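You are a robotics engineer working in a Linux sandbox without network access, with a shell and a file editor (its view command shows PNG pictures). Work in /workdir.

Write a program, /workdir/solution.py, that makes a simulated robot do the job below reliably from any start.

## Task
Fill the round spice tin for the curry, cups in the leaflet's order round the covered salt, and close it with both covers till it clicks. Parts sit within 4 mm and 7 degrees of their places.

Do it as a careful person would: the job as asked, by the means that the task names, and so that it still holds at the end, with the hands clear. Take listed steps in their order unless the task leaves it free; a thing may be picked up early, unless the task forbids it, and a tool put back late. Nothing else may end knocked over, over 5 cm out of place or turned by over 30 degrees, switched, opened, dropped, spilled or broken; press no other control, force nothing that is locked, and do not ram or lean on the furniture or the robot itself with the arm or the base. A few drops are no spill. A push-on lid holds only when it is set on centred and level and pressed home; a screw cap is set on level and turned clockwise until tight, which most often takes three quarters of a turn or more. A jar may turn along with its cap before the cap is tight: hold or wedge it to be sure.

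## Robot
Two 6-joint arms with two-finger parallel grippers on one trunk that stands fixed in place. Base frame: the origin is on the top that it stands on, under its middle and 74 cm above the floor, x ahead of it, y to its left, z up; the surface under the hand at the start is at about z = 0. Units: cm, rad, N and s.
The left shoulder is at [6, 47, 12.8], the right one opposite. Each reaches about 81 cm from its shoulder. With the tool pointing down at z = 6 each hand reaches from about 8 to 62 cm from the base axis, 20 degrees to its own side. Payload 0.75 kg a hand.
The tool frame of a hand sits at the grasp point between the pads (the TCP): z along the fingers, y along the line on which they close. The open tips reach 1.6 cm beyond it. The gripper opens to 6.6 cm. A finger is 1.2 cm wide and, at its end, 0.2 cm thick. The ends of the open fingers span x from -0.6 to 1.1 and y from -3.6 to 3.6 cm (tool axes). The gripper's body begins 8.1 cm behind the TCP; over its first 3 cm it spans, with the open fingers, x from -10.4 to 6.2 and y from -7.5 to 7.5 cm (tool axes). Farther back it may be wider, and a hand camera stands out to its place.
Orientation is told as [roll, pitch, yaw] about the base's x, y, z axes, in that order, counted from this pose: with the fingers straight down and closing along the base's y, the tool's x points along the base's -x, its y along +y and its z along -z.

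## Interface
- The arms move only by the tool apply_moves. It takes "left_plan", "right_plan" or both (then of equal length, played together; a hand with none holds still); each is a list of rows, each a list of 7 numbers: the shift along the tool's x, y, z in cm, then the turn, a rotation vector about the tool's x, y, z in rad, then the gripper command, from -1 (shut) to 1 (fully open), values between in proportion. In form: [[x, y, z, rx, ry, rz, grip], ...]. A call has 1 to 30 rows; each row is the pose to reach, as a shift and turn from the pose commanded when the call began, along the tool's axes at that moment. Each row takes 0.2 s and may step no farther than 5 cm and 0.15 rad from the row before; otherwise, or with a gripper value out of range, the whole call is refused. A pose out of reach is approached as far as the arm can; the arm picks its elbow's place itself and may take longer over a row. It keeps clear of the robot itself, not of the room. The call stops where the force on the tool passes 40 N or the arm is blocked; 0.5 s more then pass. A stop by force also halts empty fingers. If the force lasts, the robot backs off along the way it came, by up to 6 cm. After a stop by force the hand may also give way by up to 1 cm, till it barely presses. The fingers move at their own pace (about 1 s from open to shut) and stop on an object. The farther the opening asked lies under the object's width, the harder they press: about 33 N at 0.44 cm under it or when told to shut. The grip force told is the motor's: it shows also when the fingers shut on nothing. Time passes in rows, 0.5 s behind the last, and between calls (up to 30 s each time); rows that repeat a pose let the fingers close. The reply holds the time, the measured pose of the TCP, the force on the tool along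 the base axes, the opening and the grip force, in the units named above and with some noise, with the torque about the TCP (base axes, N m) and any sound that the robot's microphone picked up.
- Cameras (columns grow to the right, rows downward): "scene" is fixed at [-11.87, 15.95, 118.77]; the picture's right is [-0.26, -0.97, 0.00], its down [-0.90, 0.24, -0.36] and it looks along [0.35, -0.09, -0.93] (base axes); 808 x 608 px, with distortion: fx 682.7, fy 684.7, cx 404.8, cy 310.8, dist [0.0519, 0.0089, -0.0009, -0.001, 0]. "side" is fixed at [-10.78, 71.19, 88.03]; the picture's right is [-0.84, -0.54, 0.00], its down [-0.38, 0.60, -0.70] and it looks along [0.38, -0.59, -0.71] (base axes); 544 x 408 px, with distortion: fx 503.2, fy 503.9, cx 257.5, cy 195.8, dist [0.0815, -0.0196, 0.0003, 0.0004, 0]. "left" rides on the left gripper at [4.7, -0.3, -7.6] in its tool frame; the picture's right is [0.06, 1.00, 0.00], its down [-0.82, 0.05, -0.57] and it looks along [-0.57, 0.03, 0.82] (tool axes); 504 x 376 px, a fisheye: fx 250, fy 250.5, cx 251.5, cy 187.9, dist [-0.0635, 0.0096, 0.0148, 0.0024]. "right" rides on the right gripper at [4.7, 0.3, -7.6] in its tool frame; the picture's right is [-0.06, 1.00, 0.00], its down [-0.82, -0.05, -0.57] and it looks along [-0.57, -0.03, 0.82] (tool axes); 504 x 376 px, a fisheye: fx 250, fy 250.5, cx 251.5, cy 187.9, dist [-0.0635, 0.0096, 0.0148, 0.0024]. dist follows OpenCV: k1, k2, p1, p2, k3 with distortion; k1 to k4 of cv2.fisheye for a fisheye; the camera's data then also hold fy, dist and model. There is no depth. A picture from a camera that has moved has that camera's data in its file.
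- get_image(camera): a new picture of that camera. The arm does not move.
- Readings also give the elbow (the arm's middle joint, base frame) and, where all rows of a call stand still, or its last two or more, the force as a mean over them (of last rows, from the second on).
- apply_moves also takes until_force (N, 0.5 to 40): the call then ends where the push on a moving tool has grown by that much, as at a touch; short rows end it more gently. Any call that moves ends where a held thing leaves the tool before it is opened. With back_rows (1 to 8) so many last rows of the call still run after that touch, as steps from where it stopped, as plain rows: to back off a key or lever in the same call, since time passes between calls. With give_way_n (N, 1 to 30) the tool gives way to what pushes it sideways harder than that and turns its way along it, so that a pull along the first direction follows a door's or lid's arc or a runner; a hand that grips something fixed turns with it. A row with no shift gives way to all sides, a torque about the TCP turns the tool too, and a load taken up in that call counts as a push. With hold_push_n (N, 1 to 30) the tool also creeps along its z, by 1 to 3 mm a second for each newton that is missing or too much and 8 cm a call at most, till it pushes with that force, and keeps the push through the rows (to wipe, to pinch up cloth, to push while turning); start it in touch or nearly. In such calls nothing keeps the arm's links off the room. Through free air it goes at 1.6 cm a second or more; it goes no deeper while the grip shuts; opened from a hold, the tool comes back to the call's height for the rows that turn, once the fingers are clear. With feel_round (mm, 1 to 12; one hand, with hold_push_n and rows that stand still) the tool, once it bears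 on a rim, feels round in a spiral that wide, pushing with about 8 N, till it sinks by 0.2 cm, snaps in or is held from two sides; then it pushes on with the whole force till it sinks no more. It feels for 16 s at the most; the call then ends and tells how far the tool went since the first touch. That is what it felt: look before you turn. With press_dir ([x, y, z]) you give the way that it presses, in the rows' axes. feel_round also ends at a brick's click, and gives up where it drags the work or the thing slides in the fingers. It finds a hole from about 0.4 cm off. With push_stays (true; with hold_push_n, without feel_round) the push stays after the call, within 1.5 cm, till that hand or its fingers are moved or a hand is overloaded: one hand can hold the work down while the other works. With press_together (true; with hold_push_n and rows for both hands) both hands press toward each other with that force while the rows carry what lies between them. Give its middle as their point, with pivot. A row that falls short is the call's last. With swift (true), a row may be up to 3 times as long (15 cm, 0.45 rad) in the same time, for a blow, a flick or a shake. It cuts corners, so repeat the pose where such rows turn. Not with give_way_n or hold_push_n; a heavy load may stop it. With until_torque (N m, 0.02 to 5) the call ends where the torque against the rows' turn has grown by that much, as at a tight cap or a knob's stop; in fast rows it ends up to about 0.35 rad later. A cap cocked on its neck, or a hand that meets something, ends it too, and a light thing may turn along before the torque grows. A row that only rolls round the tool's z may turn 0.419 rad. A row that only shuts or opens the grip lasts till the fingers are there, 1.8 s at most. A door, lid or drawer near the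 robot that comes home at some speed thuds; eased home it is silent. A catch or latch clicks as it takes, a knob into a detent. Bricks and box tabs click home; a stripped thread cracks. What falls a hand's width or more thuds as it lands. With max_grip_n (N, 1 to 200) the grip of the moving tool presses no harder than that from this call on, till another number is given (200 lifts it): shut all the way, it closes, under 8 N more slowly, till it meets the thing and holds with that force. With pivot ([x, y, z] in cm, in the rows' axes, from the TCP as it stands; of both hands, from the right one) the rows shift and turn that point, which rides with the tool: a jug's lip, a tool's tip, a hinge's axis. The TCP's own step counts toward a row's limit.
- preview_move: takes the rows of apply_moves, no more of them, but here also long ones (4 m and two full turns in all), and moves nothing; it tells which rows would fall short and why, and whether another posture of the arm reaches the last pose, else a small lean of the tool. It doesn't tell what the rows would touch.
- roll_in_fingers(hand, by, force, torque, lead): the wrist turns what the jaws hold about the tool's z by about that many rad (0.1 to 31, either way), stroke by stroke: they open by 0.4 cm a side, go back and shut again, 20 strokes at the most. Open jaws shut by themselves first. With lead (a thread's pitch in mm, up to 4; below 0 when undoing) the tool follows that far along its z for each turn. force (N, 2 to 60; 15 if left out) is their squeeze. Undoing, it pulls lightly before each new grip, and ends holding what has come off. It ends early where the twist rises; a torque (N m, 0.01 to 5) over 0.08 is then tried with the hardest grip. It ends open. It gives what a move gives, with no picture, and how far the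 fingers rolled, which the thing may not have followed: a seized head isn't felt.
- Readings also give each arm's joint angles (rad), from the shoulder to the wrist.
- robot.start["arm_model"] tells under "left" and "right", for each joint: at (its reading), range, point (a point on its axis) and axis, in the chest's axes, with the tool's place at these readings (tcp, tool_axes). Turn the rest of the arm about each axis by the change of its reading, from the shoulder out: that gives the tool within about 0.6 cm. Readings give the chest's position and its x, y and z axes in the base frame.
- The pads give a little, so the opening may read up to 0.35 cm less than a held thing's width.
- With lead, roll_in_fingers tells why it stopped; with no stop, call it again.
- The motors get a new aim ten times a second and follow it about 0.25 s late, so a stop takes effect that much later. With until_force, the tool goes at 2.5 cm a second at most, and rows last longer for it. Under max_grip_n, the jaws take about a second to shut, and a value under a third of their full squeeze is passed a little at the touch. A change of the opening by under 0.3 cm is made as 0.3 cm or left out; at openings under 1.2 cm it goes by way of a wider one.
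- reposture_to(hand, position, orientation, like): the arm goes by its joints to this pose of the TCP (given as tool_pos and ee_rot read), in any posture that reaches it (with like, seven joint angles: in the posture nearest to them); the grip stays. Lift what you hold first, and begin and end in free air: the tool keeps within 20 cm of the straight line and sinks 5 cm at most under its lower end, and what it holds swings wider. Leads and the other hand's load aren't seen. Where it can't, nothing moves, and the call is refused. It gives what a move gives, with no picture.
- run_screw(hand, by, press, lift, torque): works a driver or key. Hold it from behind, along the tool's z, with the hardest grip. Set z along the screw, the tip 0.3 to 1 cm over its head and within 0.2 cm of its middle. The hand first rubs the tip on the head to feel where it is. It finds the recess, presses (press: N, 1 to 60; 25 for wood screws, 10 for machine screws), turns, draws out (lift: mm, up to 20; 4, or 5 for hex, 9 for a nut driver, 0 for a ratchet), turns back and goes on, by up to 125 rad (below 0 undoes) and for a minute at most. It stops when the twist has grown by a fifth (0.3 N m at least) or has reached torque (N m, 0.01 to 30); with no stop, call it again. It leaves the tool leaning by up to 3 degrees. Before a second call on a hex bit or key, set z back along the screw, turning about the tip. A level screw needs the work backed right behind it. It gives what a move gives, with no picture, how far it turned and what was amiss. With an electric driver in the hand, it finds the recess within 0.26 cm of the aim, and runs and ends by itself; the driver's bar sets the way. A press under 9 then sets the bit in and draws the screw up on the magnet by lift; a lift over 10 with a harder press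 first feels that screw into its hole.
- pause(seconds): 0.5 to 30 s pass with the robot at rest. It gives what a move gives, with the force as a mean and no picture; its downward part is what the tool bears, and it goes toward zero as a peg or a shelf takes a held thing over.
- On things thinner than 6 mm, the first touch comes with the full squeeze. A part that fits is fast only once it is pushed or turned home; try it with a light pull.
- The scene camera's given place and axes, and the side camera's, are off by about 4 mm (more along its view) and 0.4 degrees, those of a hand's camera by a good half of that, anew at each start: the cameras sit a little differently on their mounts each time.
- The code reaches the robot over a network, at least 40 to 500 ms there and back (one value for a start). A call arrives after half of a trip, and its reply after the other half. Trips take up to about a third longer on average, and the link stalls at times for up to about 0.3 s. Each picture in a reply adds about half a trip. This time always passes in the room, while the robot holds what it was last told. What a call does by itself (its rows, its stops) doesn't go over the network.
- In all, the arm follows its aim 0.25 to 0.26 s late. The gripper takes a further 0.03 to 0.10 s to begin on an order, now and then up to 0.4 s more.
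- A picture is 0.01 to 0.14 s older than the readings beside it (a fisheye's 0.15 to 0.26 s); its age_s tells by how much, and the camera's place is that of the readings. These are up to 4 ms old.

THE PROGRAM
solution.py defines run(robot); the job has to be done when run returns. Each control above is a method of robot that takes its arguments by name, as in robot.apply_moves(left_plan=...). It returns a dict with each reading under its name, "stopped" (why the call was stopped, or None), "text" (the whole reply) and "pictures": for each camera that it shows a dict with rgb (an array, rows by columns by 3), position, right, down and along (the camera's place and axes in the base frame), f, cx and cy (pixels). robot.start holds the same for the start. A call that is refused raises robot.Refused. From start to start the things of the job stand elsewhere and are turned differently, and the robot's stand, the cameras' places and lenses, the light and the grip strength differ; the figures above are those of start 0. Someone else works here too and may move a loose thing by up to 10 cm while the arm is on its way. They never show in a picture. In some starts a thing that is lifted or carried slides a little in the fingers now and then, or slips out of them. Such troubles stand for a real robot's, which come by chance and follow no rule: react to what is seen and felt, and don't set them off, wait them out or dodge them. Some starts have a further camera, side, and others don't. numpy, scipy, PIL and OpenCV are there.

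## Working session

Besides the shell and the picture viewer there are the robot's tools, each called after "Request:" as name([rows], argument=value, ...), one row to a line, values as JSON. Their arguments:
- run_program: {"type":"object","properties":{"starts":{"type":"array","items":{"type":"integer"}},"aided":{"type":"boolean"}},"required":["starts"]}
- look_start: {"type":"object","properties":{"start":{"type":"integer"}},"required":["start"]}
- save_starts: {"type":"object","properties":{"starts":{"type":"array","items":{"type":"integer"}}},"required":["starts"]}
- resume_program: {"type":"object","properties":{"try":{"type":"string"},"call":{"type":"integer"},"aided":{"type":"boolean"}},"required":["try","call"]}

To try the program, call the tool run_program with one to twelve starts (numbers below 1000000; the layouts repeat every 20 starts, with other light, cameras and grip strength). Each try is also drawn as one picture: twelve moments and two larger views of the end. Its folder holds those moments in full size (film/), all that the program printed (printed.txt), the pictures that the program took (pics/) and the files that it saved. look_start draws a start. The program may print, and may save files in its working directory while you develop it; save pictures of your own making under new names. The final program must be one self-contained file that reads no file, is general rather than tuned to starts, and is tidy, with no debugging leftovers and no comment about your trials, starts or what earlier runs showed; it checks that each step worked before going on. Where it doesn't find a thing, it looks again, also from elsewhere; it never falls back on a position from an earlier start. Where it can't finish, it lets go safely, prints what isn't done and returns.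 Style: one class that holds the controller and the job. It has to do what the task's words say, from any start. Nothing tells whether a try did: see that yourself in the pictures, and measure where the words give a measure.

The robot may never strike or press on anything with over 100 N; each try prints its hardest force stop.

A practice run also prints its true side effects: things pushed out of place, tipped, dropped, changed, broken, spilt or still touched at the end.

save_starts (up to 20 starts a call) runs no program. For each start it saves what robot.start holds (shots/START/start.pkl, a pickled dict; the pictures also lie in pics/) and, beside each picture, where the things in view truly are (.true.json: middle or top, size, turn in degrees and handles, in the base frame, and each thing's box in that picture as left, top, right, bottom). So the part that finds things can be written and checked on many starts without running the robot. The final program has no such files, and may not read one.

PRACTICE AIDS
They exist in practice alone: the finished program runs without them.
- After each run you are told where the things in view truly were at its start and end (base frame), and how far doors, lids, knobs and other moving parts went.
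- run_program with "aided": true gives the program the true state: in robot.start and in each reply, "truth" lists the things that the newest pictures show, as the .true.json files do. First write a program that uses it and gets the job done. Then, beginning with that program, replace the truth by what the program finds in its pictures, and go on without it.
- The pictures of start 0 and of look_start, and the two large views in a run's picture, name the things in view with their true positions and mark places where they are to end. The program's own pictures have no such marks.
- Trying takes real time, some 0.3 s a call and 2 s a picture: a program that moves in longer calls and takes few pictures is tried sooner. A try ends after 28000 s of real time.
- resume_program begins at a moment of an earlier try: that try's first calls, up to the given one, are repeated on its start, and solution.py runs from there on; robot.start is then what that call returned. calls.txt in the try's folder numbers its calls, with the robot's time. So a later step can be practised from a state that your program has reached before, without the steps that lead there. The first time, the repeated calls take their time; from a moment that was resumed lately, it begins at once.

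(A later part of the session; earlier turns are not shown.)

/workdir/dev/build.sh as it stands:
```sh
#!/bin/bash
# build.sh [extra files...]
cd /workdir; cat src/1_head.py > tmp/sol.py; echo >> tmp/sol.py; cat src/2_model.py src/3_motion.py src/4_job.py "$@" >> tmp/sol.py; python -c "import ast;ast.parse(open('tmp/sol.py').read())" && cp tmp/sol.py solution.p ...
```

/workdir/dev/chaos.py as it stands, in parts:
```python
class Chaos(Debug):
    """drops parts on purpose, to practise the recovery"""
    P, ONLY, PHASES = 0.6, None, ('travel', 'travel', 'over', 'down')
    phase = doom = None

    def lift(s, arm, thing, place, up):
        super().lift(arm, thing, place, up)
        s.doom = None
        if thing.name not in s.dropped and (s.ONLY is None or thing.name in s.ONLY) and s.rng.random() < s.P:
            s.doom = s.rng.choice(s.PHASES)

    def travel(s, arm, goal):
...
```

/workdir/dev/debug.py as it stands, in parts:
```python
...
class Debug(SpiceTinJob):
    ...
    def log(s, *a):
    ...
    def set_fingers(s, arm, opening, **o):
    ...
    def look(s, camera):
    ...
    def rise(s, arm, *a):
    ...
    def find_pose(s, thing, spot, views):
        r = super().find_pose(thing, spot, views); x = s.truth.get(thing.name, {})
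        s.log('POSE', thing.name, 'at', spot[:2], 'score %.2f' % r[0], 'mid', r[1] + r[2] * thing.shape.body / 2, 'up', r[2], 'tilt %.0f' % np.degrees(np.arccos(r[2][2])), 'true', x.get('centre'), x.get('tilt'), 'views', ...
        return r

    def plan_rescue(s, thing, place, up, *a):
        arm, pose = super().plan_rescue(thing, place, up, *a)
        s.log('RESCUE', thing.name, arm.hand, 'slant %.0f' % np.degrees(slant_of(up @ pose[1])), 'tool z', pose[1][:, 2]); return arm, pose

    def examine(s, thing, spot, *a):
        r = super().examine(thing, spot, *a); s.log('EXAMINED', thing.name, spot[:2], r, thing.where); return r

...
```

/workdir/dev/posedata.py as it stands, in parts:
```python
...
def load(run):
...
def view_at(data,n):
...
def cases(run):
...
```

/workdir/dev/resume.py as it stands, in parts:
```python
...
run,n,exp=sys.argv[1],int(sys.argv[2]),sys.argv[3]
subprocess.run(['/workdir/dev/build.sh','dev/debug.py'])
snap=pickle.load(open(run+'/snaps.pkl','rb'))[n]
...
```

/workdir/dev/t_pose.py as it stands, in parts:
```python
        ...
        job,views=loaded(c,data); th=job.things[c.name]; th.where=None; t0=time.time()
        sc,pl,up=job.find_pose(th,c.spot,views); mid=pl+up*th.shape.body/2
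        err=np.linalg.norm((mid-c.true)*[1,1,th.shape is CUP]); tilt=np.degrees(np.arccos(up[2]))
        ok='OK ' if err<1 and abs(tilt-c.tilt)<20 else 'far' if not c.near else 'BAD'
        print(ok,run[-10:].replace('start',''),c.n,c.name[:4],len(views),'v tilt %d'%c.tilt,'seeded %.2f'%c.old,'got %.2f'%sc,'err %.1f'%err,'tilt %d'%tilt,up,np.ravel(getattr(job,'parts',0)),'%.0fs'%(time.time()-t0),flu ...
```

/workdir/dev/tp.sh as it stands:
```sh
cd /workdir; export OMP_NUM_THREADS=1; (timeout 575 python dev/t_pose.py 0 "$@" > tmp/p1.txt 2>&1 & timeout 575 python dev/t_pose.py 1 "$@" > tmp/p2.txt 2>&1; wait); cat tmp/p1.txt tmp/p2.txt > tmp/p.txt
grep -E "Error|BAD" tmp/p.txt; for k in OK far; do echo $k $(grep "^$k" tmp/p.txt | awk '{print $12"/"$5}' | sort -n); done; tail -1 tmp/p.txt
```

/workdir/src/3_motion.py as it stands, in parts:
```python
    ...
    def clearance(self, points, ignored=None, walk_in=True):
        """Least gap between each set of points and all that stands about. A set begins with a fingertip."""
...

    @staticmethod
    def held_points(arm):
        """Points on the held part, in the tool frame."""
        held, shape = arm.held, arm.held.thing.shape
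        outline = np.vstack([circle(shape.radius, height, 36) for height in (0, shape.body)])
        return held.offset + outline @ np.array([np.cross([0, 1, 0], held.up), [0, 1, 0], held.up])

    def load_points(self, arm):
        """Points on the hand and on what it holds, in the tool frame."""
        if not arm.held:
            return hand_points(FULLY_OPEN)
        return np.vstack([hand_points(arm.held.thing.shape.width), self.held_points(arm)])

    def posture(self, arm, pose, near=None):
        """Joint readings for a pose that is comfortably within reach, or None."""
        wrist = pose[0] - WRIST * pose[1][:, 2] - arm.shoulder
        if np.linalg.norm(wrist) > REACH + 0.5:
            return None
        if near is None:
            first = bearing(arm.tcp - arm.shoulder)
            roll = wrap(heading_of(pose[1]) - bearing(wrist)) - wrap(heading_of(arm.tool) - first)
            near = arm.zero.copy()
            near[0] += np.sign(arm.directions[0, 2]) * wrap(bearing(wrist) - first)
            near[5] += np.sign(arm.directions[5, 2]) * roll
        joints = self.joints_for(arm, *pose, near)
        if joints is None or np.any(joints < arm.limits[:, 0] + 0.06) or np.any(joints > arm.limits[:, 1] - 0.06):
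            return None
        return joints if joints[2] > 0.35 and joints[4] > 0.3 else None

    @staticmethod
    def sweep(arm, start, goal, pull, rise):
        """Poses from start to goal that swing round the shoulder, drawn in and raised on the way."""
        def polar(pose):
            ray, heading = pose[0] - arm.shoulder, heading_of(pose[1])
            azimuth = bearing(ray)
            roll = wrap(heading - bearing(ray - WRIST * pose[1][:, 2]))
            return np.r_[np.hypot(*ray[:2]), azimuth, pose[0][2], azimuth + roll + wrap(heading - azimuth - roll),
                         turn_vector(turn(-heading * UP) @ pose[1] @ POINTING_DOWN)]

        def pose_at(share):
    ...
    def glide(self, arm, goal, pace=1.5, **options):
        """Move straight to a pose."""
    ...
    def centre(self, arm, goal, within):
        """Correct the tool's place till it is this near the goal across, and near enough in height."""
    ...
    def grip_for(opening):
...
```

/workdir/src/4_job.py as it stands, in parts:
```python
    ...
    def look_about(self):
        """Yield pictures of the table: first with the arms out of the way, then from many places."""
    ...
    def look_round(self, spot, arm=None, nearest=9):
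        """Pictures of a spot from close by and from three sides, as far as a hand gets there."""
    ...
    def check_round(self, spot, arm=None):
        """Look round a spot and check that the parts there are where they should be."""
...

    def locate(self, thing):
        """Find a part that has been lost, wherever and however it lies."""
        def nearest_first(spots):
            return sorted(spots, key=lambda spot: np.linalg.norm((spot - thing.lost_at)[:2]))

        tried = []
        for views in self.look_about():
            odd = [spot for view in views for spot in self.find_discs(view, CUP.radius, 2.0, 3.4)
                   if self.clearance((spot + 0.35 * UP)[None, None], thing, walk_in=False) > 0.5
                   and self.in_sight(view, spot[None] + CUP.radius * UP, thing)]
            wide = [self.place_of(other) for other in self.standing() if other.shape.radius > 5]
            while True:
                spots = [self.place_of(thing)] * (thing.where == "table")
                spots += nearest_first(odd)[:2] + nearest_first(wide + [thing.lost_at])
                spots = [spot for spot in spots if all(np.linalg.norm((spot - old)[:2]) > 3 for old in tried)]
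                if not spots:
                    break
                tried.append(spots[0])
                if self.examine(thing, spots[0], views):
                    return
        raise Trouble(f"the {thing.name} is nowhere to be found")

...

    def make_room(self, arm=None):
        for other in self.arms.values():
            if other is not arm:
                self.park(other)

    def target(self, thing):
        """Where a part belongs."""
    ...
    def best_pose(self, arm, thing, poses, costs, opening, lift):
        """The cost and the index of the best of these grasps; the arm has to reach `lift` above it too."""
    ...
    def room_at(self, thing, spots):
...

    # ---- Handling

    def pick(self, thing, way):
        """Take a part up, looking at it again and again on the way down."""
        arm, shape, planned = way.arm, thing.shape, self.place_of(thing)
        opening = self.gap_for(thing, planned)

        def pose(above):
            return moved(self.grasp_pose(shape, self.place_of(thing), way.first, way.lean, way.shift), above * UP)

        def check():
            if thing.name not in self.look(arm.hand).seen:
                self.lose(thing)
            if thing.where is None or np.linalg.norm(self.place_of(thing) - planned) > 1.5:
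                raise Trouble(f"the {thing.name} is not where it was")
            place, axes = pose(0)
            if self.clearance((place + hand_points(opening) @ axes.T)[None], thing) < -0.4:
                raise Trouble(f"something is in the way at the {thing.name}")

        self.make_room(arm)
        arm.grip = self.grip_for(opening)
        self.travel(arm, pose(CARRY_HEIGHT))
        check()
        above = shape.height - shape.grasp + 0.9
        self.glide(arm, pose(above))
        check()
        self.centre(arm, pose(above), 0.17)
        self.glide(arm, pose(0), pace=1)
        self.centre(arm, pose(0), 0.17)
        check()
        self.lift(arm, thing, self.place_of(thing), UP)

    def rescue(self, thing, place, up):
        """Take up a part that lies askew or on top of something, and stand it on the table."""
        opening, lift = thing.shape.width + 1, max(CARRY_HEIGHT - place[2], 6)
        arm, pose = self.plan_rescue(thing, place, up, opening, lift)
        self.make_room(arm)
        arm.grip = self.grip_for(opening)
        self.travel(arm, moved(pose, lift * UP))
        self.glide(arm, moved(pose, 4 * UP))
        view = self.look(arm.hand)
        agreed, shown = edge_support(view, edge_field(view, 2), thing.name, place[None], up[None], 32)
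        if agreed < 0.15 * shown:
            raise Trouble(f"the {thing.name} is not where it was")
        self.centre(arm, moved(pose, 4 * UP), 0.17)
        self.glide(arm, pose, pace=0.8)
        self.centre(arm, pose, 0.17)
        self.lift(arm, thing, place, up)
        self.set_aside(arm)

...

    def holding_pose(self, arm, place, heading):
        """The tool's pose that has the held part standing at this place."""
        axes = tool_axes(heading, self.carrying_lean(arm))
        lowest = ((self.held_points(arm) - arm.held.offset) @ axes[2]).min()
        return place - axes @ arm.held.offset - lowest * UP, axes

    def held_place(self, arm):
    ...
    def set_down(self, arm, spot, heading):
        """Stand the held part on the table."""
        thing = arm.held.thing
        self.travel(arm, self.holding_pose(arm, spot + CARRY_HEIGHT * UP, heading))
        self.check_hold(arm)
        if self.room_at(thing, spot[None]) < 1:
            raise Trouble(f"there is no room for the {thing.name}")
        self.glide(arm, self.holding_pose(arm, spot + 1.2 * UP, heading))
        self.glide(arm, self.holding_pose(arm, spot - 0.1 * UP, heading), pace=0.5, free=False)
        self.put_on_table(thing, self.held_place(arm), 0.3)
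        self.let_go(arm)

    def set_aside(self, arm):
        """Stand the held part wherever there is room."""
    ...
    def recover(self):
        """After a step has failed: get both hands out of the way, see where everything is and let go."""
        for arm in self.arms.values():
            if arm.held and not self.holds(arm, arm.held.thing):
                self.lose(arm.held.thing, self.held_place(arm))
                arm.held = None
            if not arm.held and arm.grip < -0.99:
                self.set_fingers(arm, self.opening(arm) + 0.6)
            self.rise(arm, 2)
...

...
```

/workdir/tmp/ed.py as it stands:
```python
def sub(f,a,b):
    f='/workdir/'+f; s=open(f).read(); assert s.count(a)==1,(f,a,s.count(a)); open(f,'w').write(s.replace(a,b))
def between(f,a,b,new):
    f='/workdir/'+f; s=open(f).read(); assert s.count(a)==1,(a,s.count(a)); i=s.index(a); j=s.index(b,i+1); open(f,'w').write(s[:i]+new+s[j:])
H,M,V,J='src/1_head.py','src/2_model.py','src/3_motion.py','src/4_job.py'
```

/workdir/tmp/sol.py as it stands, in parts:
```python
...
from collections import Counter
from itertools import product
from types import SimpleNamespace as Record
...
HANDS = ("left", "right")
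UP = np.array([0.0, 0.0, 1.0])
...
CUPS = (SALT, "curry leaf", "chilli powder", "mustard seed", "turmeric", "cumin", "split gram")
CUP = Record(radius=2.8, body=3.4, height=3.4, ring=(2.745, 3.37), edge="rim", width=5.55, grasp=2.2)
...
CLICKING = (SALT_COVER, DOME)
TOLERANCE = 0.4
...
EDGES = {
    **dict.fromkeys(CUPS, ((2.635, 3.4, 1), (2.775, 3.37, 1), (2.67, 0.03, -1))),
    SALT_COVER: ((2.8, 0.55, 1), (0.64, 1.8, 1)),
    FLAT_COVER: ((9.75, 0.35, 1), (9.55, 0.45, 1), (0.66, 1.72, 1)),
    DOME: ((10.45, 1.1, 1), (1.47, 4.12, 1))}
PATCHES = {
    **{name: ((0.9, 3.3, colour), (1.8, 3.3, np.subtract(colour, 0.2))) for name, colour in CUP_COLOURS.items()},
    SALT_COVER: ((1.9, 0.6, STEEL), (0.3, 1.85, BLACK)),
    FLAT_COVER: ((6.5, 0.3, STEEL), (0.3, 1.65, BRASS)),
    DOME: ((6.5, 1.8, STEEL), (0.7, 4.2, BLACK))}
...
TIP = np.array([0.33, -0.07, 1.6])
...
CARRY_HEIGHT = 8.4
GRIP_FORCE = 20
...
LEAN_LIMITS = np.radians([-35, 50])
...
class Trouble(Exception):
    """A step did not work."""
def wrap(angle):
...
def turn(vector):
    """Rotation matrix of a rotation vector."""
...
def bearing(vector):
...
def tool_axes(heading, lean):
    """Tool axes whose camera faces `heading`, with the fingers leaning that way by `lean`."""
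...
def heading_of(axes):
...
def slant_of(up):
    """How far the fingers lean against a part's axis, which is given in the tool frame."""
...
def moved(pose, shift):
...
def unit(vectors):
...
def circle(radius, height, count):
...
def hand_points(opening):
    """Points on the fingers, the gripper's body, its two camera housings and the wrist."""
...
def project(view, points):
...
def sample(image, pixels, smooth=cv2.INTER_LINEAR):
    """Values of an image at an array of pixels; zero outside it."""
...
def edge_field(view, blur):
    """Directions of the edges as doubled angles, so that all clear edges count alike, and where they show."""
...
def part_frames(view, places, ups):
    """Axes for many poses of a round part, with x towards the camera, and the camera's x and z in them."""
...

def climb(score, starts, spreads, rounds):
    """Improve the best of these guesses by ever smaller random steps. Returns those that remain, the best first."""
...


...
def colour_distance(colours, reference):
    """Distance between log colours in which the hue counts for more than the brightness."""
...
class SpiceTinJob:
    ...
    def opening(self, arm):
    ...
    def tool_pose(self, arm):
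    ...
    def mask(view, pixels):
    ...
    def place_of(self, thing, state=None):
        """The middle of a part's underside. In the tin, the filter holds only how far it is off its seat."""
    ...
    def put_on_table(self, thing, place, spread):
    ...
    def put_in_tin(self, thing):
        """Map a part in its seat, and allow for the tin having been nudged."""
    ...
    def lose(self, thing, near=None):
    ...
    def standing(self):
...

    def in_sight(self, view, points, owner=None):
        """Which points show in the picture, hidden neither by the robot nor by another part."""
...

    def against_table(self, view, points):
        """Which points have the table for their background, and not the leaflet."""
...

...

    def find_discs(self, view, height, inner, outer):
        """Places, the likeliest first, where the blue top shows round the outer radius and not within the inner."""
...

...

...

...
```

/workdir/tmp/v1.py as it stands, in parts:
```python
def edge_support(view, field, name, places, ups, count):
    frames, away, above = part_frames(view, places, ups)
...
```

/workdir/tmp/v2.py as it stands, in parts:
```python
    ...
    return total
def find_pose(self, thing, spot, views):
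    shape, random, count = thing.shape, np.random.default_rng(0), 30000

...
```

View /workdir/tmp/a.png

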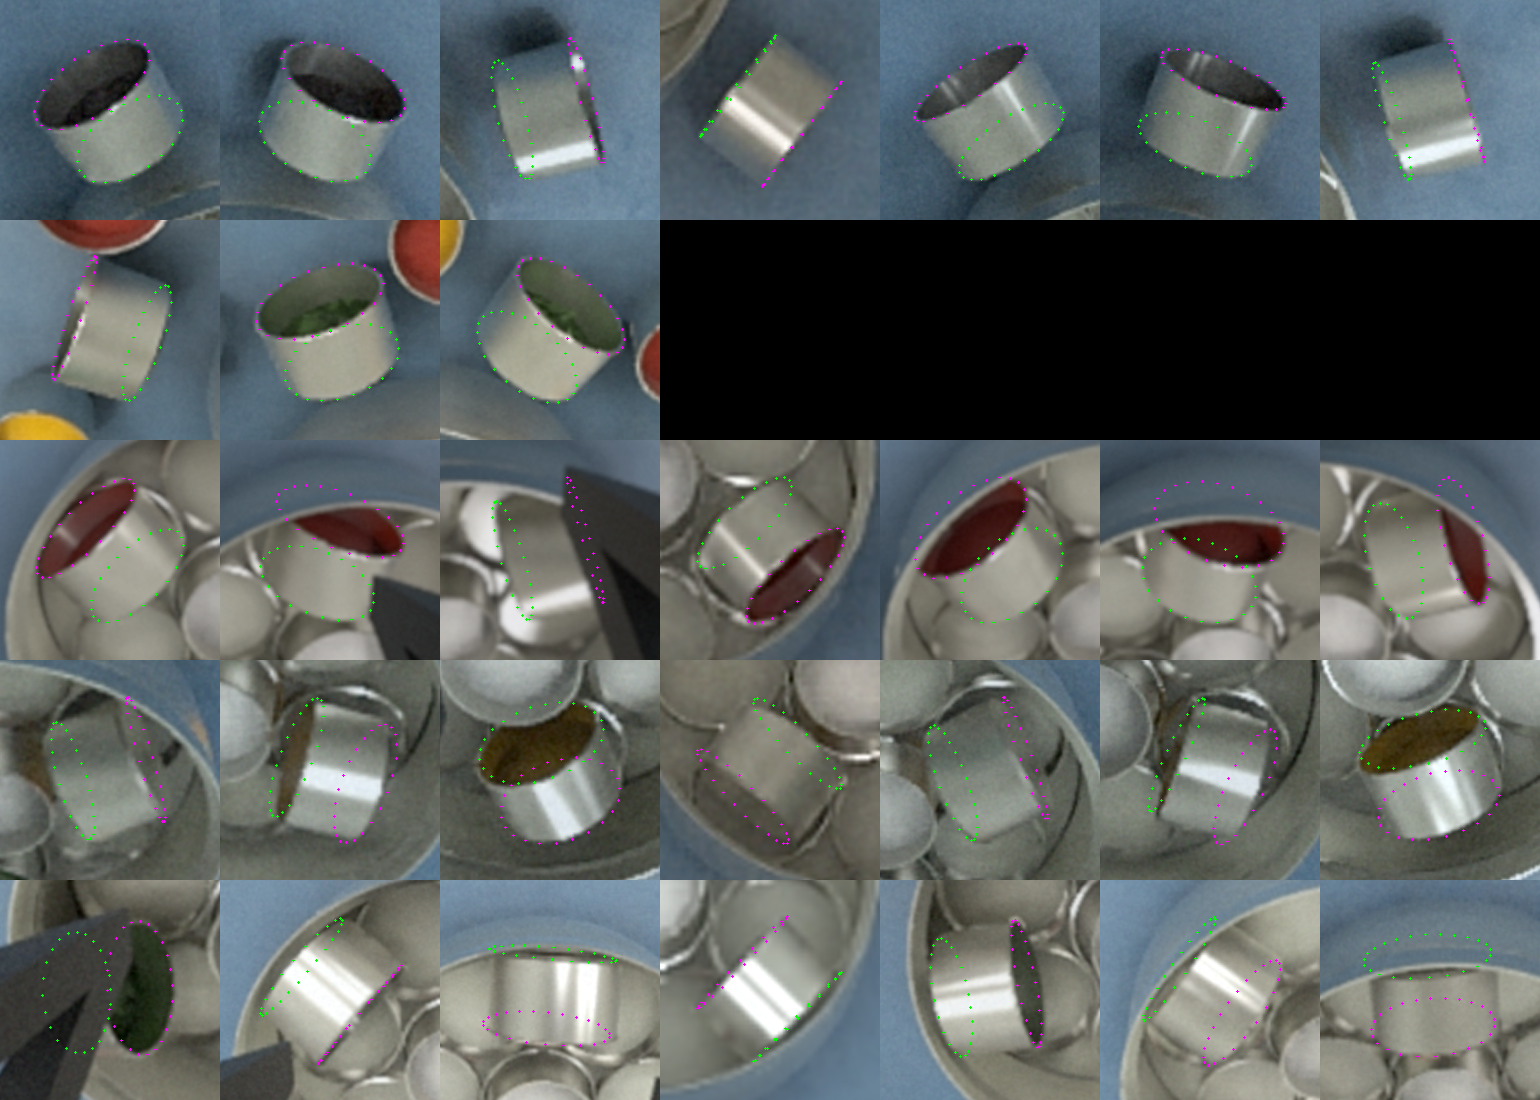

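```bash
cd /workdir
python - <<'EOF'
exec(open('tmp/ed.py').read())
between(H,'def edge_support(','def climb(','''def edge_support(view, field, name, places, ups, count, hidden=None):
    """For many poses of a part: how much of its edges a picture bears out, and how much of them it could.

    Given a test for hidden points, the stripes that light leaves up a cup's wall count as edges too.
    """
    frames, away, above = part_frames(view, places, ups)
    lines, total = [], 0
    for radius, height, face in EDGES[name]:
        ring = circle(radius, height, count)
        lines.append((ring, ((face * (above - height) > 0) | (ring[:, 0] * away > radius ** 2)) * min(1, radius / 2)))
    if hidden and name in CUPS:
        angles = np.arccos(np.minimum(CUP.radius / away, 1)) * np.linspace(-1, 1, count // 4).repeat(4)
        heights, weights = np.tile([[0, 0.9, 2.5, 3.4], [0, 2, 2, 0]], count // 4)
        stripes = np.dstack([CUP.radius * np.cos(angles), CUP.radius * np.sin(angles), heights + 0 * angles])
        lines.append((stripes, weights * away ** 2 / (away ** 2 + (above - CUP.body / 2) ** 2)))
    for line, weights in lines:
        points = places[:, None] + line @ frames
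        pixels = project(view, points)
        along = (np.roll(pixels, 1, 1) - np.roll(pixels, -1, 1)) @ [1, 1j]
        along = along ** 2 / (np.abs(along) ** 2 + 1e-9)
        edges = sample(field, pixels) * (weights * ~hidden(points) if hidden else weights)[..., None] / count
        total += np.array([-(edges[..., 0] * along.real + edges[..., 1] * along.imag).sum(1), edges[..., 2].sum(1)])
    return total


def colour_support(view, name, places, ups, hidden):
    """The same for the colours of its top. The mouth of a cup on its side is dim, but never blue like its base."""
    frames, away, above = part_frames(view, places, ups)
    total = 0
    for radius, height, colour in PATCHES[name]:
        facing = np.clip(2.5 * (above - height) / np.hypot(away, above - height), 0, 1)[:, 0]
        points = places[:, None] + circle(radius, height, 6) @ frames
        pixels = project(view, points)
        shown = sample(view.clear, pixels, cv2.INTER_NEAREST) * ~hidden(points)
        alike = 2 * np.exp(-(colour_distance(sample(view.colour, pixels), colour) / 0.28) ** 2) - 1
        alike = np.where(sample(view.blue, pixels) > 0.3, -1, np.maximum(alike, 0.3 - 1.3 * np.abs(ups[:, 2:])))
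        total += np.array([(alike * shown).mean(1), shown.mean(1)]) * facing
    return total


''')
between(M,'    def in_sight(','    def against_table(','''    def hidden_by(self, thing, view, points):
        """Which points lie behind a part, or behind the tin's wall."""
        radius, depths = thing.shape.radius, np.maximum(thing.z + thing.shape.body - points[..., 2:], 0)
        start = (points - self.place_of(thing))[..., :2]
        ray = (view.place - points)[..., :2] * depths / (view.place[2] - points[..., 2:])
        share = np.clip(-(start * ray).sum(-1) / ((ray * ray).sum(-1) + 1e-9), 0, 1)
        crosses = (np.linalg.norm(start + ray * share[..., None], axis=-1) < radius + 0.1) & (depths[..., 0] > 0.1)
        if thing is self.tin:
            crosses &= np.linalg.norm([start, start + ray], axis=-1).max(0) > radius - 0.5
        return crosses

    def in_sight(self, view, points, owner=None):
        """Which points show in the picture, hidden neither by the robot nor by another part."""
        seen = sample(view.clear, project(view, points), cv2.INTER_NEAREST) > 0
        seen &= unit(view.place - points)[..., 2] > 0.25
        for other in self.standing():
            if other is not owner and other.z + other.shape.body > points[..., 2].min() + 0.1:
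                seen &= ~self.hidden_by(other, view, points)
        return seen

''')
between(M,'    def find_pose(','    def find_discs(','''    @staticmethod
    def sag(shape, ups):
        """How far a tilted part reaches below its middle."""
        return shape.radius * np.hypot(ups[..., 0], ups[..., 1]) + shape.body / 2 * np.abs(ups[..., 2])

    def pose_scorer(self, thing, spot, views, blur, count):
        """A function that tells how well the pictures bear out guesses at a part's middle and axis."""
        shape = thing.shape
        fields = [edge_field(view, max(0.6, blur * view.focal[0] / np.linalg.norm(view.place - spot))) for view in views]

        def score(guesses, by_edges=1):
            middles, ups = guesses[:, :3], unit(guesses[:, 3:])
            places, edges, colours = middles - ups * shape.body / 2, 0, 0
            for view, field in zip(views, fields):
                hidden = partial(self.hidden_by, self.tin, view)
                edges += edge_support(view, field, thing.name, places, ups, count, hidden)
                colours += colour_support(view, thing.name, places, ups, hidden)
            sunk = np.maximum(self.sag(shape, ups) - middles[:, 2], shape.body / 2 - self.clearance(middles[:, None]))
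            return (by_edges * edges[0] / (edges[1] + 0.4 * len(views)) + 0.2 * colours[0] / (colours[1] + 1)
                    - np.maximum(sunk - 0.4, 0) - np.maximum(-0.4 - ups[:, 2], 0))
        return score

    def find_pose(self, thing, spot, views):
        """Search near a spot for a part that may lie any way. Returns the best score, the middle and the axis."""
        shape, random, count = thing.shape, np.random.default_rng(0), 30000
        tilts = random.choice([0, np.pi / 2, np.pi / 2], count) * (shape is CUP)
        tilts += random.normal(size=count) * random.choice([0.03, 0.3], count)
        azimuths = random.uniform(0, 2 * np.pi, count)
        ups = np.c_[np.sin(tilts) * np.cos(azimuths), np.sin(tilts) * np.sin(azimuths), np.cos(tilts)]
        heights = self.sag(shape, ups) + np.where(random.random(count) < 0.6, 0.2, random.uniform(0, 7, count))
        guesses = np.c_[spot[:2] + random.normal(size=(count, 2)) * random.choice([1.5, 5, 5], (count, 1)), heights, ups]
        spreads = np.repeat([0.7, 0.7 / shape.radius], 3)
        guesses = climb(self.pose_scorer(thing, spot, views, 0.2, 16), guesses, spreads, 5)
        score = self.pose_scorer(thing, spot, views, 0.07, 32)
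        best = climb(score, guesses, spreads / 3, 6)[:1]
        both = np.vstack([best, best * np.repeat([1, -1], 3)])
        return score(best)[0], best[0, :3], unit(both[score(both, by_edges=0).argmax(), 3:])

''')
sub(H,'from itertools import product','from functools import partial\nfrom itertools import product')
s=open('dev/t_pose.py').read()
s=s.replace("sc,pl,up=job.find_pose(th,c.spot,views); mid=pl+up*th.shape.body/2","sc,mid,up=job.find_pose(th,c.spot,views)").replace("np.ravel(getattr(job,'parts',0)),","")
open('dev/t_pose.py','w').write(s)
EOF
dev/build.sh; bash dev/tp.sh; grep -E "^OK.*v tilt (9|8|7)" tmp/p.txt
```

```text
BAD 016_5 284 turm 3 v tilt 63 seeded 0.52 got 0.44 err 0.5 tilt 114 [ 0.16  0.9  -0.42] 3s
BAD 017_7 54 salt 5 v tilt 90 seeded 0.58 got 0.42 err 0.5 tilt 18 [-0.09  0.3   0.95] 6s
OK 0.47/5 0.48/3 0.48/8 0.49/3 0.49/8 0.53/8 0.54/3 0.54/3 0.54/5 0.55/5 0.55/8 0.56/5 0.56/5 0.56/5 0.56/5 0.56/8 0.57/8 0.57/8 0.57/8 0.58/5 0.58/8 0.63/5 0.64/3 0.64/5 0.64/8 0.65/5 0.65/8 0.66/8 0.70/5 0.70/8 0.71/3 0.71/8 0.72/5 0.73/3 0.73/5 0.74/3 0.74/5 0.74/8 0.76/3 0.76/3 0.76/8 0.78/3 0.78/3 0.79/5 0.79/5 0.79/5 0.79/8 0.80/8 0.81/5 0.81/8 0.81/8
far 0.22/5 0.24/5 0.26/5 0.27/5 0.27/5 0.28/5 0.30/5
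OK  017_7 144 curr 8 v tilt 90 seeded 0.44 got 0.48 err 0.5 tilt 91 [-0.63  0.78 -0.03] 9s
OK  016_0 160 chil 3 v tilt 90 seeded 0.35 got 0.54 err 0.4 tilt 88 [-0.52 -0.85  0.02] 4s
OK  016_5 213 turm 3 v tilt 90 seeded 0.50 got 0.48 err 0.9 tilt 97 [-0.08  0.99 -0.13] 3s
OK  016_5 219 turm 3 v tilt 90 seeded 0.48 got 0.54 err 0.8 tilt 94 [-0.21  0.97 -0.08] 3s
OK  016_5 245 turm 3 v tilt 90 seeded 0.50 got 0.49 err 0.8 tilt 92 [-0.16  0.99 -0.05] 3s
OK  017_1 91 curr 5 v tilt 77 seeded 0.55 got 0.54 err 0.2 tilt 81 [0.98 0.16 0.15] 5s
OK  017_1 97 curr 8 v tilt 77 seeded 0.56 got 0.53 err 0.2 tilt 80 [0.97 0.17 0.16] 9s
OK  017_6 213 must 5 v tilt 90 seeded 0.91 got 0.72 err 0.2 tilt 90 [-0.83 -0.56 -0.  ] 6s
OK  017_6 219 must 8 v tilt 90 seeded 0.88 got 0.71 err 0.2 tilt 90 [-0.83 -0.55 -0.01] 9s
OK  017_6 300 turm 5 v tilt 90 seeded 0.29 got 0.56 err 0.2 tilt 89 [ 0.58 -0.81  0.  ] 6s
OK  017_6 306 turm 8 v tilt 90 seeded 0.32 got 0.57 err 0.2 tilt 89 [ 0.58 -0.81  0.  ] 9s
OK  017_6 329 turm 5 v tilt 90 seeded 0.32 got 0.55 err 0.1 tilt 90 [ 0.59 -0.81 -0.  ] 6s
OK  017_6 335 turm 8 v tilt 90 seeded 0.32 got 0.57 err 0.2 tilt 89 [ 0.58 -0.81  0.  ] 9s
OK  016_8 69 curr 3 v tilt 90 seeded 0.83 got 0.71 err 0.2 tilt 89 [-0.67  0.74  0.  ] 4s
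OK  016_8 216 must 3 v tilt 90 seeded 0.91 got 0.76 err 0.3 tilt 91 [ 0.33 -0.95 -0.02] 3s
OK  17_10 269 must 5 v tilt 90 seeded 0.53 got 0.56 err 0.3 tilt 91 [-0.96  0.27 -0.02] 6s
OK  17_10 275 must 8 v tilt 90 seeded 0.55 got 0.55 err 0.3 tilt 90 [-0.95  0.3  -0.01] 9s
OK  17_10 297 must 5 v tilt 90 seeded 0.54 got 0.56 err 0.2 tilt 90 [-0.96  0.28 -0.  ] 6s
OK  17_10 303 must 8 v tilt 90 seeded 0.56 got 0.56 err 0.3 tilt 90 [-0.96  0.29 -0.01] 9s
OK  017_4 189 chil 5 v tilt 82 seeded 0.54 got 0.56 err 0.3 tilt 82 [-0.82 -0.55  0.13] 5s
OK  017_4 195 chil 8 v tilt 82 seeded 0.53 got 0.57 err 0.3 tilt 83 [-0.83 -0.55  0.12] 9s
OK  017_4 212 chil 5 v tilt 82 seeded 0.57 got 0.58 err 0.3 tilt 82 [-0.83 -0.55  0.13] 6s
OK  017_4 218 chil 8 v tilt 82 seeded 0.55 got 0.58 err 0.3 tilt 83 [-0.83 -0.54  0.12] 9s
OK  017_7 60 salt 8 v tilt 90 seeded 0.54 got 0.49 err 0.2 tilt 89 [ 0.21 -0.98  0.01] 9s
OK  017_7 138 curr 5 v tilt 90 seeded 0.44 got 0.47 err 0.6 tilt 91 [-0.62  0.78 -0.03] 6s
OK  017_7 144 curr 8 v tilt 90 seeded 0.44 got 0.48 err 0.5 tilt 91 [-0.63  0.78 -0.03] 9s
```

```bash
cd /workdir; python - <<'EOF'
exec(open('tmp/ed.py').read())
between(J,'    def locate(self, thing):','    def make_room(','''    def odd_spots(self, view, thing):
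        """Places where a picture shows something of a cup's size that is not on the map."""
        view = Record(**{**vars(view), "clear": view.clear.copy()})
        for other in self.standing():
            rims = np.vstack([circle(other.shape.radius, height, 24) for height in (0, other.shape.body)])
            self.mask(view, project(view, self.place_of(other) + rims))
        return [spot for spot in self.find_discs(view, CUP.radius, 2.0, 3.4)
                if spot[0] > 0 and self.room_at(thing, spot[None]) > 1.5 - thing.shape.radius
                and self.against_table(view, spot[None] + CUP.radius * UP)]

    def locate(self, thing):
        """Find a part that has been lost, wherever and however it lies."""
        def nearest_first(spots):
            return sorted(spots, key=lambda spot: np.linalg.norm((spot - thing.lost_at)[:2]))

        tried = []
        for views in self.look_about():
            odd = nearest_first(spot for view in views for spot in self.odd_spots(view, thing))[:3]
            wide = [self.place_of(other) for other in self.standing() if other.shape.radius > 5]
            while True:
                spots = [self.place_of(thing)] * (thing.where == "table") + nearest_first(odd + wide) + [thing.lost_at]
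                spots = [spot for spot in spots if all(np.linalg.norm((spot - old)[:2]) > 3 for old in tried)]
                if not spots:
                    break
                tried.append(spots[0])
                if self.examine(thing, spots[0], views):
                    thing.lost = False
                    return
        raise Trouble(f"the {thing.name} is nowhere to be found")

    def examine(self, thing, spot, overview):
        """Look closely for a lost part, and take it up if it lies askew. Returns whether it was there."""
        views = self.look_round(spot)
        if sum((thing.name in view.seen) - (thing.name in view.missed) for view in views) > 1:
            return True
        if not views or thing is self.tin:
            return False
        thing.where, views = None, views + overview
        score, middle, up = self.find_pose(thing, spot, views)
        if score > 0.3:
            views += self.look_round(middle, nearest=5)
            thing.where = None
            score, middle, up = self.find_pose(thing, middle, views)
        if score < 0.38:
            return False
        place, upright = middle - up * thing.shape.body / 2, up[2] > np.cos(0.08)
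        on_table = middle[2] < self.sag(thing.shape, up) + 0.3 and self.room_at(thing, middle[None] * [1, 1, 0]) > -2
        if upright and np.linalg.norm(place - self.target(thing)) < TOLERANCE and (
                thing.clicked or thing.name not in CLICKING):
            self.put_in_tin(thing)
        elif upright and on_table:
            self.put_on_table(thing, place, 0.2)
        else:
            self.rescue(thing, middle, up, on_table)
        return True

''')
between(J,'    def plan_rescue(','    # ---- Handling','''    def odd_grasps(self, shape, middle, up, by_ends, as_it_lies):
        """Yield the poses, leans and costs of the grasps on a part that lies askew."""
        for heading, lean in product(np.radians(range(0, 360, 10)), np.radians(range(-45, 56, 5))):
            axes = tool_axes(heading, lean)
            skew = axes[:, 1] @ up
            closing = np.sign(skew) * up if by_ends else unit(axes[:, 1] - skew * up)
            twist = np.cross(axes[:, 1], closing)
            axes = turn(twist) @ axes
            slant = slant_of(up @ axes)
            if axes[:, 1] @ closing < 0.999 or np.linalg.norm(twist) > 0.45 or shape is not CUP and abs(slant) > 0.6:
                continue
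            along = shape.grasp - 0.5 + 1.1 * np.cos(slant) - shape.body / 2
            tip = middle + (-0.8 * axes[:, 2] if by_ends else along * up + 0.6 * axes[:, 2])
            cost = 6 + abs(lean) if as_it_lies else 0.5 * abs(slant) + 2 * abs(slant - np.clip(slant, *LEAN_LIMITS))
            yield (tip - axes @ TIP, axes), lean, cost + np.linalg.norm(twist)

    def plan_rescue(self, thing, middle, up, on_table):
        """The best grasp on a part that lies askew.

        Which end of a lying cup is its mouth shows surely only on the table, so it is first laid there as it lies.
        """
        shape, lying, ways = thing.shape, thing.shape is CUP and up[2] < 0.6, []
        lift = max(CARRY_HEIGHT - middle[2] + self.sag(shape, up), 6)
        for by_ends in (False, True) if lying else (False,):
            as_it_lies, width = lying and (by_ends or not on_table), shape.body if by_ends else shape.width
            grasps = list(self.odd_grasps(shape, middle, up, by_ends, as_it_lies))
            for arm, spare in product(self.arms.values() if grasps else (), (1.0, 0.55)):
                poses, leans, costs = zip(*grasps)
                rolls = wrap(np.array([heading_of(axes) for _, axes in poses]) - bearing(middle - arm.shoulder))
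                cost, index = self.best_pose(arm, thing, poses, costs + 0.15 * np.abs(rolls), width + spare, lift)
                ways.append(Record(cost=cost - spare, arm=arm, pose=poses[index], width=width, opening=width + spare,
                                   lift=lift, lean=leans[index] if as_it_lies else None))
        ways = [way for way in ways if way.cost < np.inf]
        if not ways:
            raise Trouble(f"the {thing.name} can't be gripped as it lies")
        return min(ways, key=lambda way: way.cost)

''')
sub(J,'        self.lift(arm, thing, self.place_of(thing), UP)\n','        self.lift(arm, thing, self.place_of(thing) + shape.body / 2 * UP, UP, shape.width)\n')
between(J,'    def rescue(','    def holding_pose(','''    def rescue(self, thing, middle, up, on_table):
        """Take up a part that lies askew or on top of something, and bring it to the table."""
        way = self.plan_rescue(thing, middle, up, on_table)
        arm, pose = way.arm, way.pose
        self.make_room(arm)
        arm.grip = self.grip_for(way.opening)
        self.travel(arm, moved(pose, way.lift * UP))
        self.glide(arm, moved(pose, 4 * UP))
        if self.pose_scorer(thing, middle, [self.look(arm.hand)], 0.2, 32)(np.r_[middle, up][None]) < 0.1:
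            raise Trouble(f"the {thing.name} is not where it was")
        self.centre(arm, moved(pose, 4 * UP), 0.17)
        self.glide(arm, pose, pace=0.8)
        self.centre(arm, pose, 0.17)
        self.lift(arm, thing, middle, up, way.width, way.lean)
        self.set_aside(arm)

    def holds(self, arm):
        return abs(self.opening(arm) - arm.held.width) < 0.5

    def lift(self, arm, thing, middle, up, width, lean=None):
        """Shut the fingers on a part that has this middle and axis, and raise it. With a lean it is kept as it lies."""
        self.set_fingers(arm, 0, max_grip_n=GRIP_FORCE)
        if abs(self.opening(arm) - width) > 0.5:
            self.lose(thing, middle)
            raise Trouble(f"the {thing.name} is not between the fingers")
        tool, axes = self.tool_pose(arm)
        up = unit(up @ axes * ([0, 1, 0] if abs(up @ axes[:, 1]) > 0.7 else [1, 0, 1]))
        offset = (middle - tool) @ axes * [1, 0, 1] + TIP * [0, 1, 0] - up * thing.shape.body / 2
        arm.held = Record(thing=thing, width=width, lean=lean, gripped=(offset, up), offset=offset, up=up,
                          clicks=self.clicks)
        thing.where, thing.clicked = "hand", False
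        self.rise(arm)
        self.check_hold(arm)

    def check_hold(self, arm):
        if not self.holds(arm):
            raise Trouble(f"the {arm.held.thing.name} has slipped")
        return self.look(arm.hand)

    @staticmethod
    def carrying_lean(arm):
        """The lean that sets the held part down as it should, or as near to that as the hand can get at the table."""
        return np.clip(slant_of(arm.held.up) if arm.held.lean is None else arm.held.lean, *LEAN_LIMITS)

''')
sub(J,'if arm.held and not self.holds(arm, arm.held.thing):','if arm.held and not self.holds(arm):')
sub(J,'''        if thing.name not in self.look(arm.hand).seen:
            self.check_round(self.place_of(thing), arm)''','''        if thing.where and thing.name not in self.look(arm.hand).seen:
            self.check_round(self.place_of(thing), arm)''')
sub(J,'''        self.put_on_table(thing, self.held_place(arm), 0.3)
''','''        self.put_on_table(thing, self.held_place(arm), 0.3)
        if arm.held.lean is not None:
            self.lose(thing)
''')
sub(V,'''        return held.offset + outline @ np.array([np.cross([0, 1, 0], held.up), [0, 1, 0], held.up])''',
'''        across = unit(np.cross([0.3, 0.8, 0.5], held.up))
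        return held.offset + outline @ np.array([across, np.cross(held.up, across), held.up])''')
sub(V,'hand_points(arm.held.thing.shape.width)','hand_points(arm.held.width)')
sub('dev/debug.py',"r[1] + r[2] * thing.shape.body / 2","r[1]")
between('dev/debug.py','    def plan_rescue(','    def examine(','''    def plan_rescue(s, thing, mid, up, *a):
        w = super().plan_rescue(thing, mid, up, *a)
        s.log('RESCUE', thing.name, w.arm.hand, 'cost %.1f slant %.0f' % (w.cost, np.degrees(slant_of(up @ w.pose[1]))), 'open', w.opening, 'lean', w.lean and round(np.degrees(w.lean))); return w

''')
sub('dev/chaos.py','''thing, place, up):
        super().lift(arm, thing, place, up)''','''thing, *a):
        super().lift(arm, thing, *a)''')
sub('dev/chaos.py',"P, ONLY, PHASES = 0.6, None, ('travel', 'travel', 'over', 'down')","P, ONLY, PHASES = 0.8, None, ('travel', 'over', 'over')")
EOF
dev/build.sh dev/debug.py dev/chaos.py; cat > tmp/d4.py <<'EOF'
import sys,glob
exec(open('/workdir/dev/posedata.py').read())
np.set_printoptions(precision=1,suppress=True,linewidth=200)
for run in sorted(glob.glob('/workdir/runs/017_*')):
    data=load(run); done=set()
    for c in cases(run):
        if (c.name,) in done: continue
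        done.add((c.name,)); ns=[n for n in c.ns if data[1][n-1][1]['camera'] not in HANDS]; vs=[view_at(data,n) for n in ns]; job=vs[-1][0]; th=job.things[c.name]
        print(run[-7:],c.name[:5],c.true,[(v.camera,np.array(job.odd_spots(v,th)).reshape(-1,3)[:,:2].round().tolist()) for _,v in vs])
for r,n,mid,up in (('017_start4',195,[36.2,-5.25,3.33],[-.83,-.55,.12]),('017_start6',306,[32.1,-4.9,3.2],[.58,-.81,0]),('017_start10',303,[35.6,-5.2,3.2],[-.96,.29,0]),('017_start7',144,[35.1,3.9,3.2],[-.63,.78,0]),('017_start1',97,[39.3,10.2,3.9],[.97,.17,.16])):
    job,v=view_at(load('/workdir/runs/'+r),n); th=[t for t in job.things.values() if t.where is None][0]
    try: w=job.plan_rescue(th,np.array(mid),unit(np.array(up)),False); print(r,'%.1f'%w.cost,w.arm.hand,w.opening,np.degrees(w.lean))
    except Trouble as t: print(r,t)
EOF
python tmp/d4.py
```

```text
_start1 curry [39.4 10.4  4.1] [('scene', [[12.0, 76.0], [68.0, -55.0], [84.0, -20.0], [52.0, 76.0]]), ('side', [[84.0, -36.0], [84.0, 66.0], [84.0, 52.0], [84.0, 57.0], [84.0, 60.0], [84.0, 47.0], [84.0, -27.0], [19.0, 72.0], [1.0, 72.0], [41.0, 73.0], [61.0, 73.0], [69.0, 73.0]])]
start10 salt [38.2 -3.4  3. ] [('scene', [[24.0, -65.0], [57.0, -65.0], [59.0, 66.0]]), ('side', [[71.0, -48.0]])]
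start10 chill [32.5  0.1  2.1] [('scene', [[25.0, -65.0], [57.0, -65.0], [58.0, 66.0], [63.0, 66.0]]), ('side', [[72.0, -48.0]])]
start10 musta [35.6 -5.2  3.2] [('scene', [[23.0, -65.0], [55.0, -65.0], [57.0, 66.0]]), ('side', [[72.0, -48.0]])]
_start3 salt [37.8  2.4  2.1] [('scene', [[28.0, 65.0], [24.0, 65.0], [44.0, 65.0], [81.0, 58.0], [75.0, 65.0], [56.0, 65.0], [64.0, 65.0]]), ('side', [[80.0, 42.0], [15.0, -63.0], [35.0, -63.0]])]
_start3 curry [41.8  4.6  5.5] [('scene', [[80.0, 58.0], [24.0, 65.0], [28.0, 65.0], [47.0, 65.0], [75.0, 65.0], [56.0, 65.0], [64.0, 65.0]]), ('side', [[80.0, 42.0], [15.0, -63.0]])]
_start3 turme [29.8  5.7  3.1] [('scene', [[28.0, 6.0], [29.0, 6.0], [29.0, 6.0], [29.0, 7.0], [29.0, 6.0], [29.0, 6.0], [29.0, 6.0], [29.0, 7.0], [29.0, 6.0], [29.0, 6.0], [29.0, 6.0], [29.0, 7.0], [29.0, 6.0], [29.0, 6.0], [29.0, 6.0], [29.0, 6.0], [29.0, 6.0], [29.0, 6.0], [29.0, 6.0], [30.0, 6.0], [24.0, 65.0], [80.0, 58.0], [47.0, 65.0], [28.0, 65.0], [75.0, 65.0], [56.0, 65.0], [63.0, 65.0]]), ('side', [[29.0, 5.0], [80.0, 42.0], [15.0, -63.0]])]
_start3 cumin [37.   9.   5.7] [('scene', [[24.0, 65.0], [80.0, 58.0], [47.0, 65.0], [27.0, 65.0], [75.0, 65.0], [64.0, 65.0]]), ('side', [[80.0, 42.0], [15.0, -63.0]])]
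_start3 flat  [45.2 23.1  4.6] [('scene', [[27.0, 65.0], [24.0, 65.0], [80.0, 58.0], [48.0, 65.0], [53.0, 20.0], [38.0, 26.0], [75.0, 65.0], [46.0, 29.0], [64.0, 65.0]]), ('side', [[80.0, 42.0], [38.0, 22.0], [41.0, 30.0], [52.0, 16.0], [38.0, 25.0], [54.0, 23.0], [15.0, -63.0], [52.0, 27.0]])]
_start3 domed [48.1 -6.1  6. ] [('scene', [[24.0, 65.0], [46.0, 65.0], [80.0, 58.0], [40.0, -7.0], [42.0, -12.0], [46.0, -13.0], [75.0, 65.0], [53.0, -11.0], [56.0, 65.0], [63.0, 65.0]]), ('side', [[41.0, -9.0], [80.0, 42.0], [15.0, -63.0], [52.0, -11.0]])]
_start4 salt [40.1 -6.1  3. ] [('scene', [[19.0, -65.0], [28.0, -65.0], [56.0, -65.0], [60.0, 66.0]]), ('side', [[84.0, 43.0], [47.0, -67.0], [71.0, 63.0], [79.0, 64.0], [84.0, 63.0], [22.0, 62.0]])]
_start4 chill [36.2 -5.5  3.4] [('scene', [[19.0, -65.0], [55.0, -65.0], [27.0, -65.0], [59.0, 65.0]]), ('side', [[84.0, 43.0], [47.0, -67.0], [71.0, 63.0], [22.0, 62.0], [78.0, 63.0], [84.0, 63.0], [28.0, 63.0]])]
_start6 chill [35.4 -9.7  5.5] [('scene', [[46.0, 56.0], [29.0, 56.0], [74.0, 55.0], [58.0, -75.0]]), ('side', [[16.0, 58.0], [22.0, -73.0], [44.0, -73.0], [2.0, -73.0], [79.0, 27.0]])]
_start6 musta [ 23.6 -18.2   2.8] [('scene', [[24.0, -18.0], [46.0, 56.0], [29.0, 56.0], [74.0, 55.0]]), ('side', [[24.0, -19.0], [16.0, 58.0], [45.0, -73.0], [22.0, -73.0], [3.0, -73.0], [79.0, 27.0]])]
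_start6 turme [32.1 -4.9  3.2] [('scene', [[46.0, 56.0], [30.0, 56.0], [74.0, 55.0], [57.0, -75.0]]), ('side', [[16.0, 58.0], [22.0, -73.0], [44.0, -73.0], [2.0, -73.0], [79.0, 27.0]])]
_start7 salt [36.8 -6.7  3.2] [('scene', [[78.0, 66.0], [75.0, 66.0], [41.0, 65.0], [84.0, 27.0], [16.0, 65.0], [83.0, 65.0], [6.0, 65.0], [67.0, 65.0]]), ('side', [[68.0, -67.0], [34.0, -67.0], [84.0, 31.0], [14.0, 64.0], [19.0, 64.0], [36.0, 64.0], [70.0, 64.0], [62.0, 64.0]])]
_start7 curry [35.1  3.9  3.2] [('scene', [[79.0, 66.0], [75.0, 66.0], [42.0, 65.0], [84.0, 28.0], [17.0, 65.0], [68.0, 66.0], [6.0, 65.0]]), ('side', [[68.0, -66.0], [34.0, -66.0], [84.0, 31.0], [19.0, 64.0], [14.0, 64.0], [61.0, 64.0]])]
017_start4 6.1 left 4.4 20.0
017_start6 5.4 right 6.55 5.0
017_start10 5.2 right 4.4 0.0
017_start7 5.2 left 6.55 0.0
017_start1 5.5 left 6.55 -10.0
```

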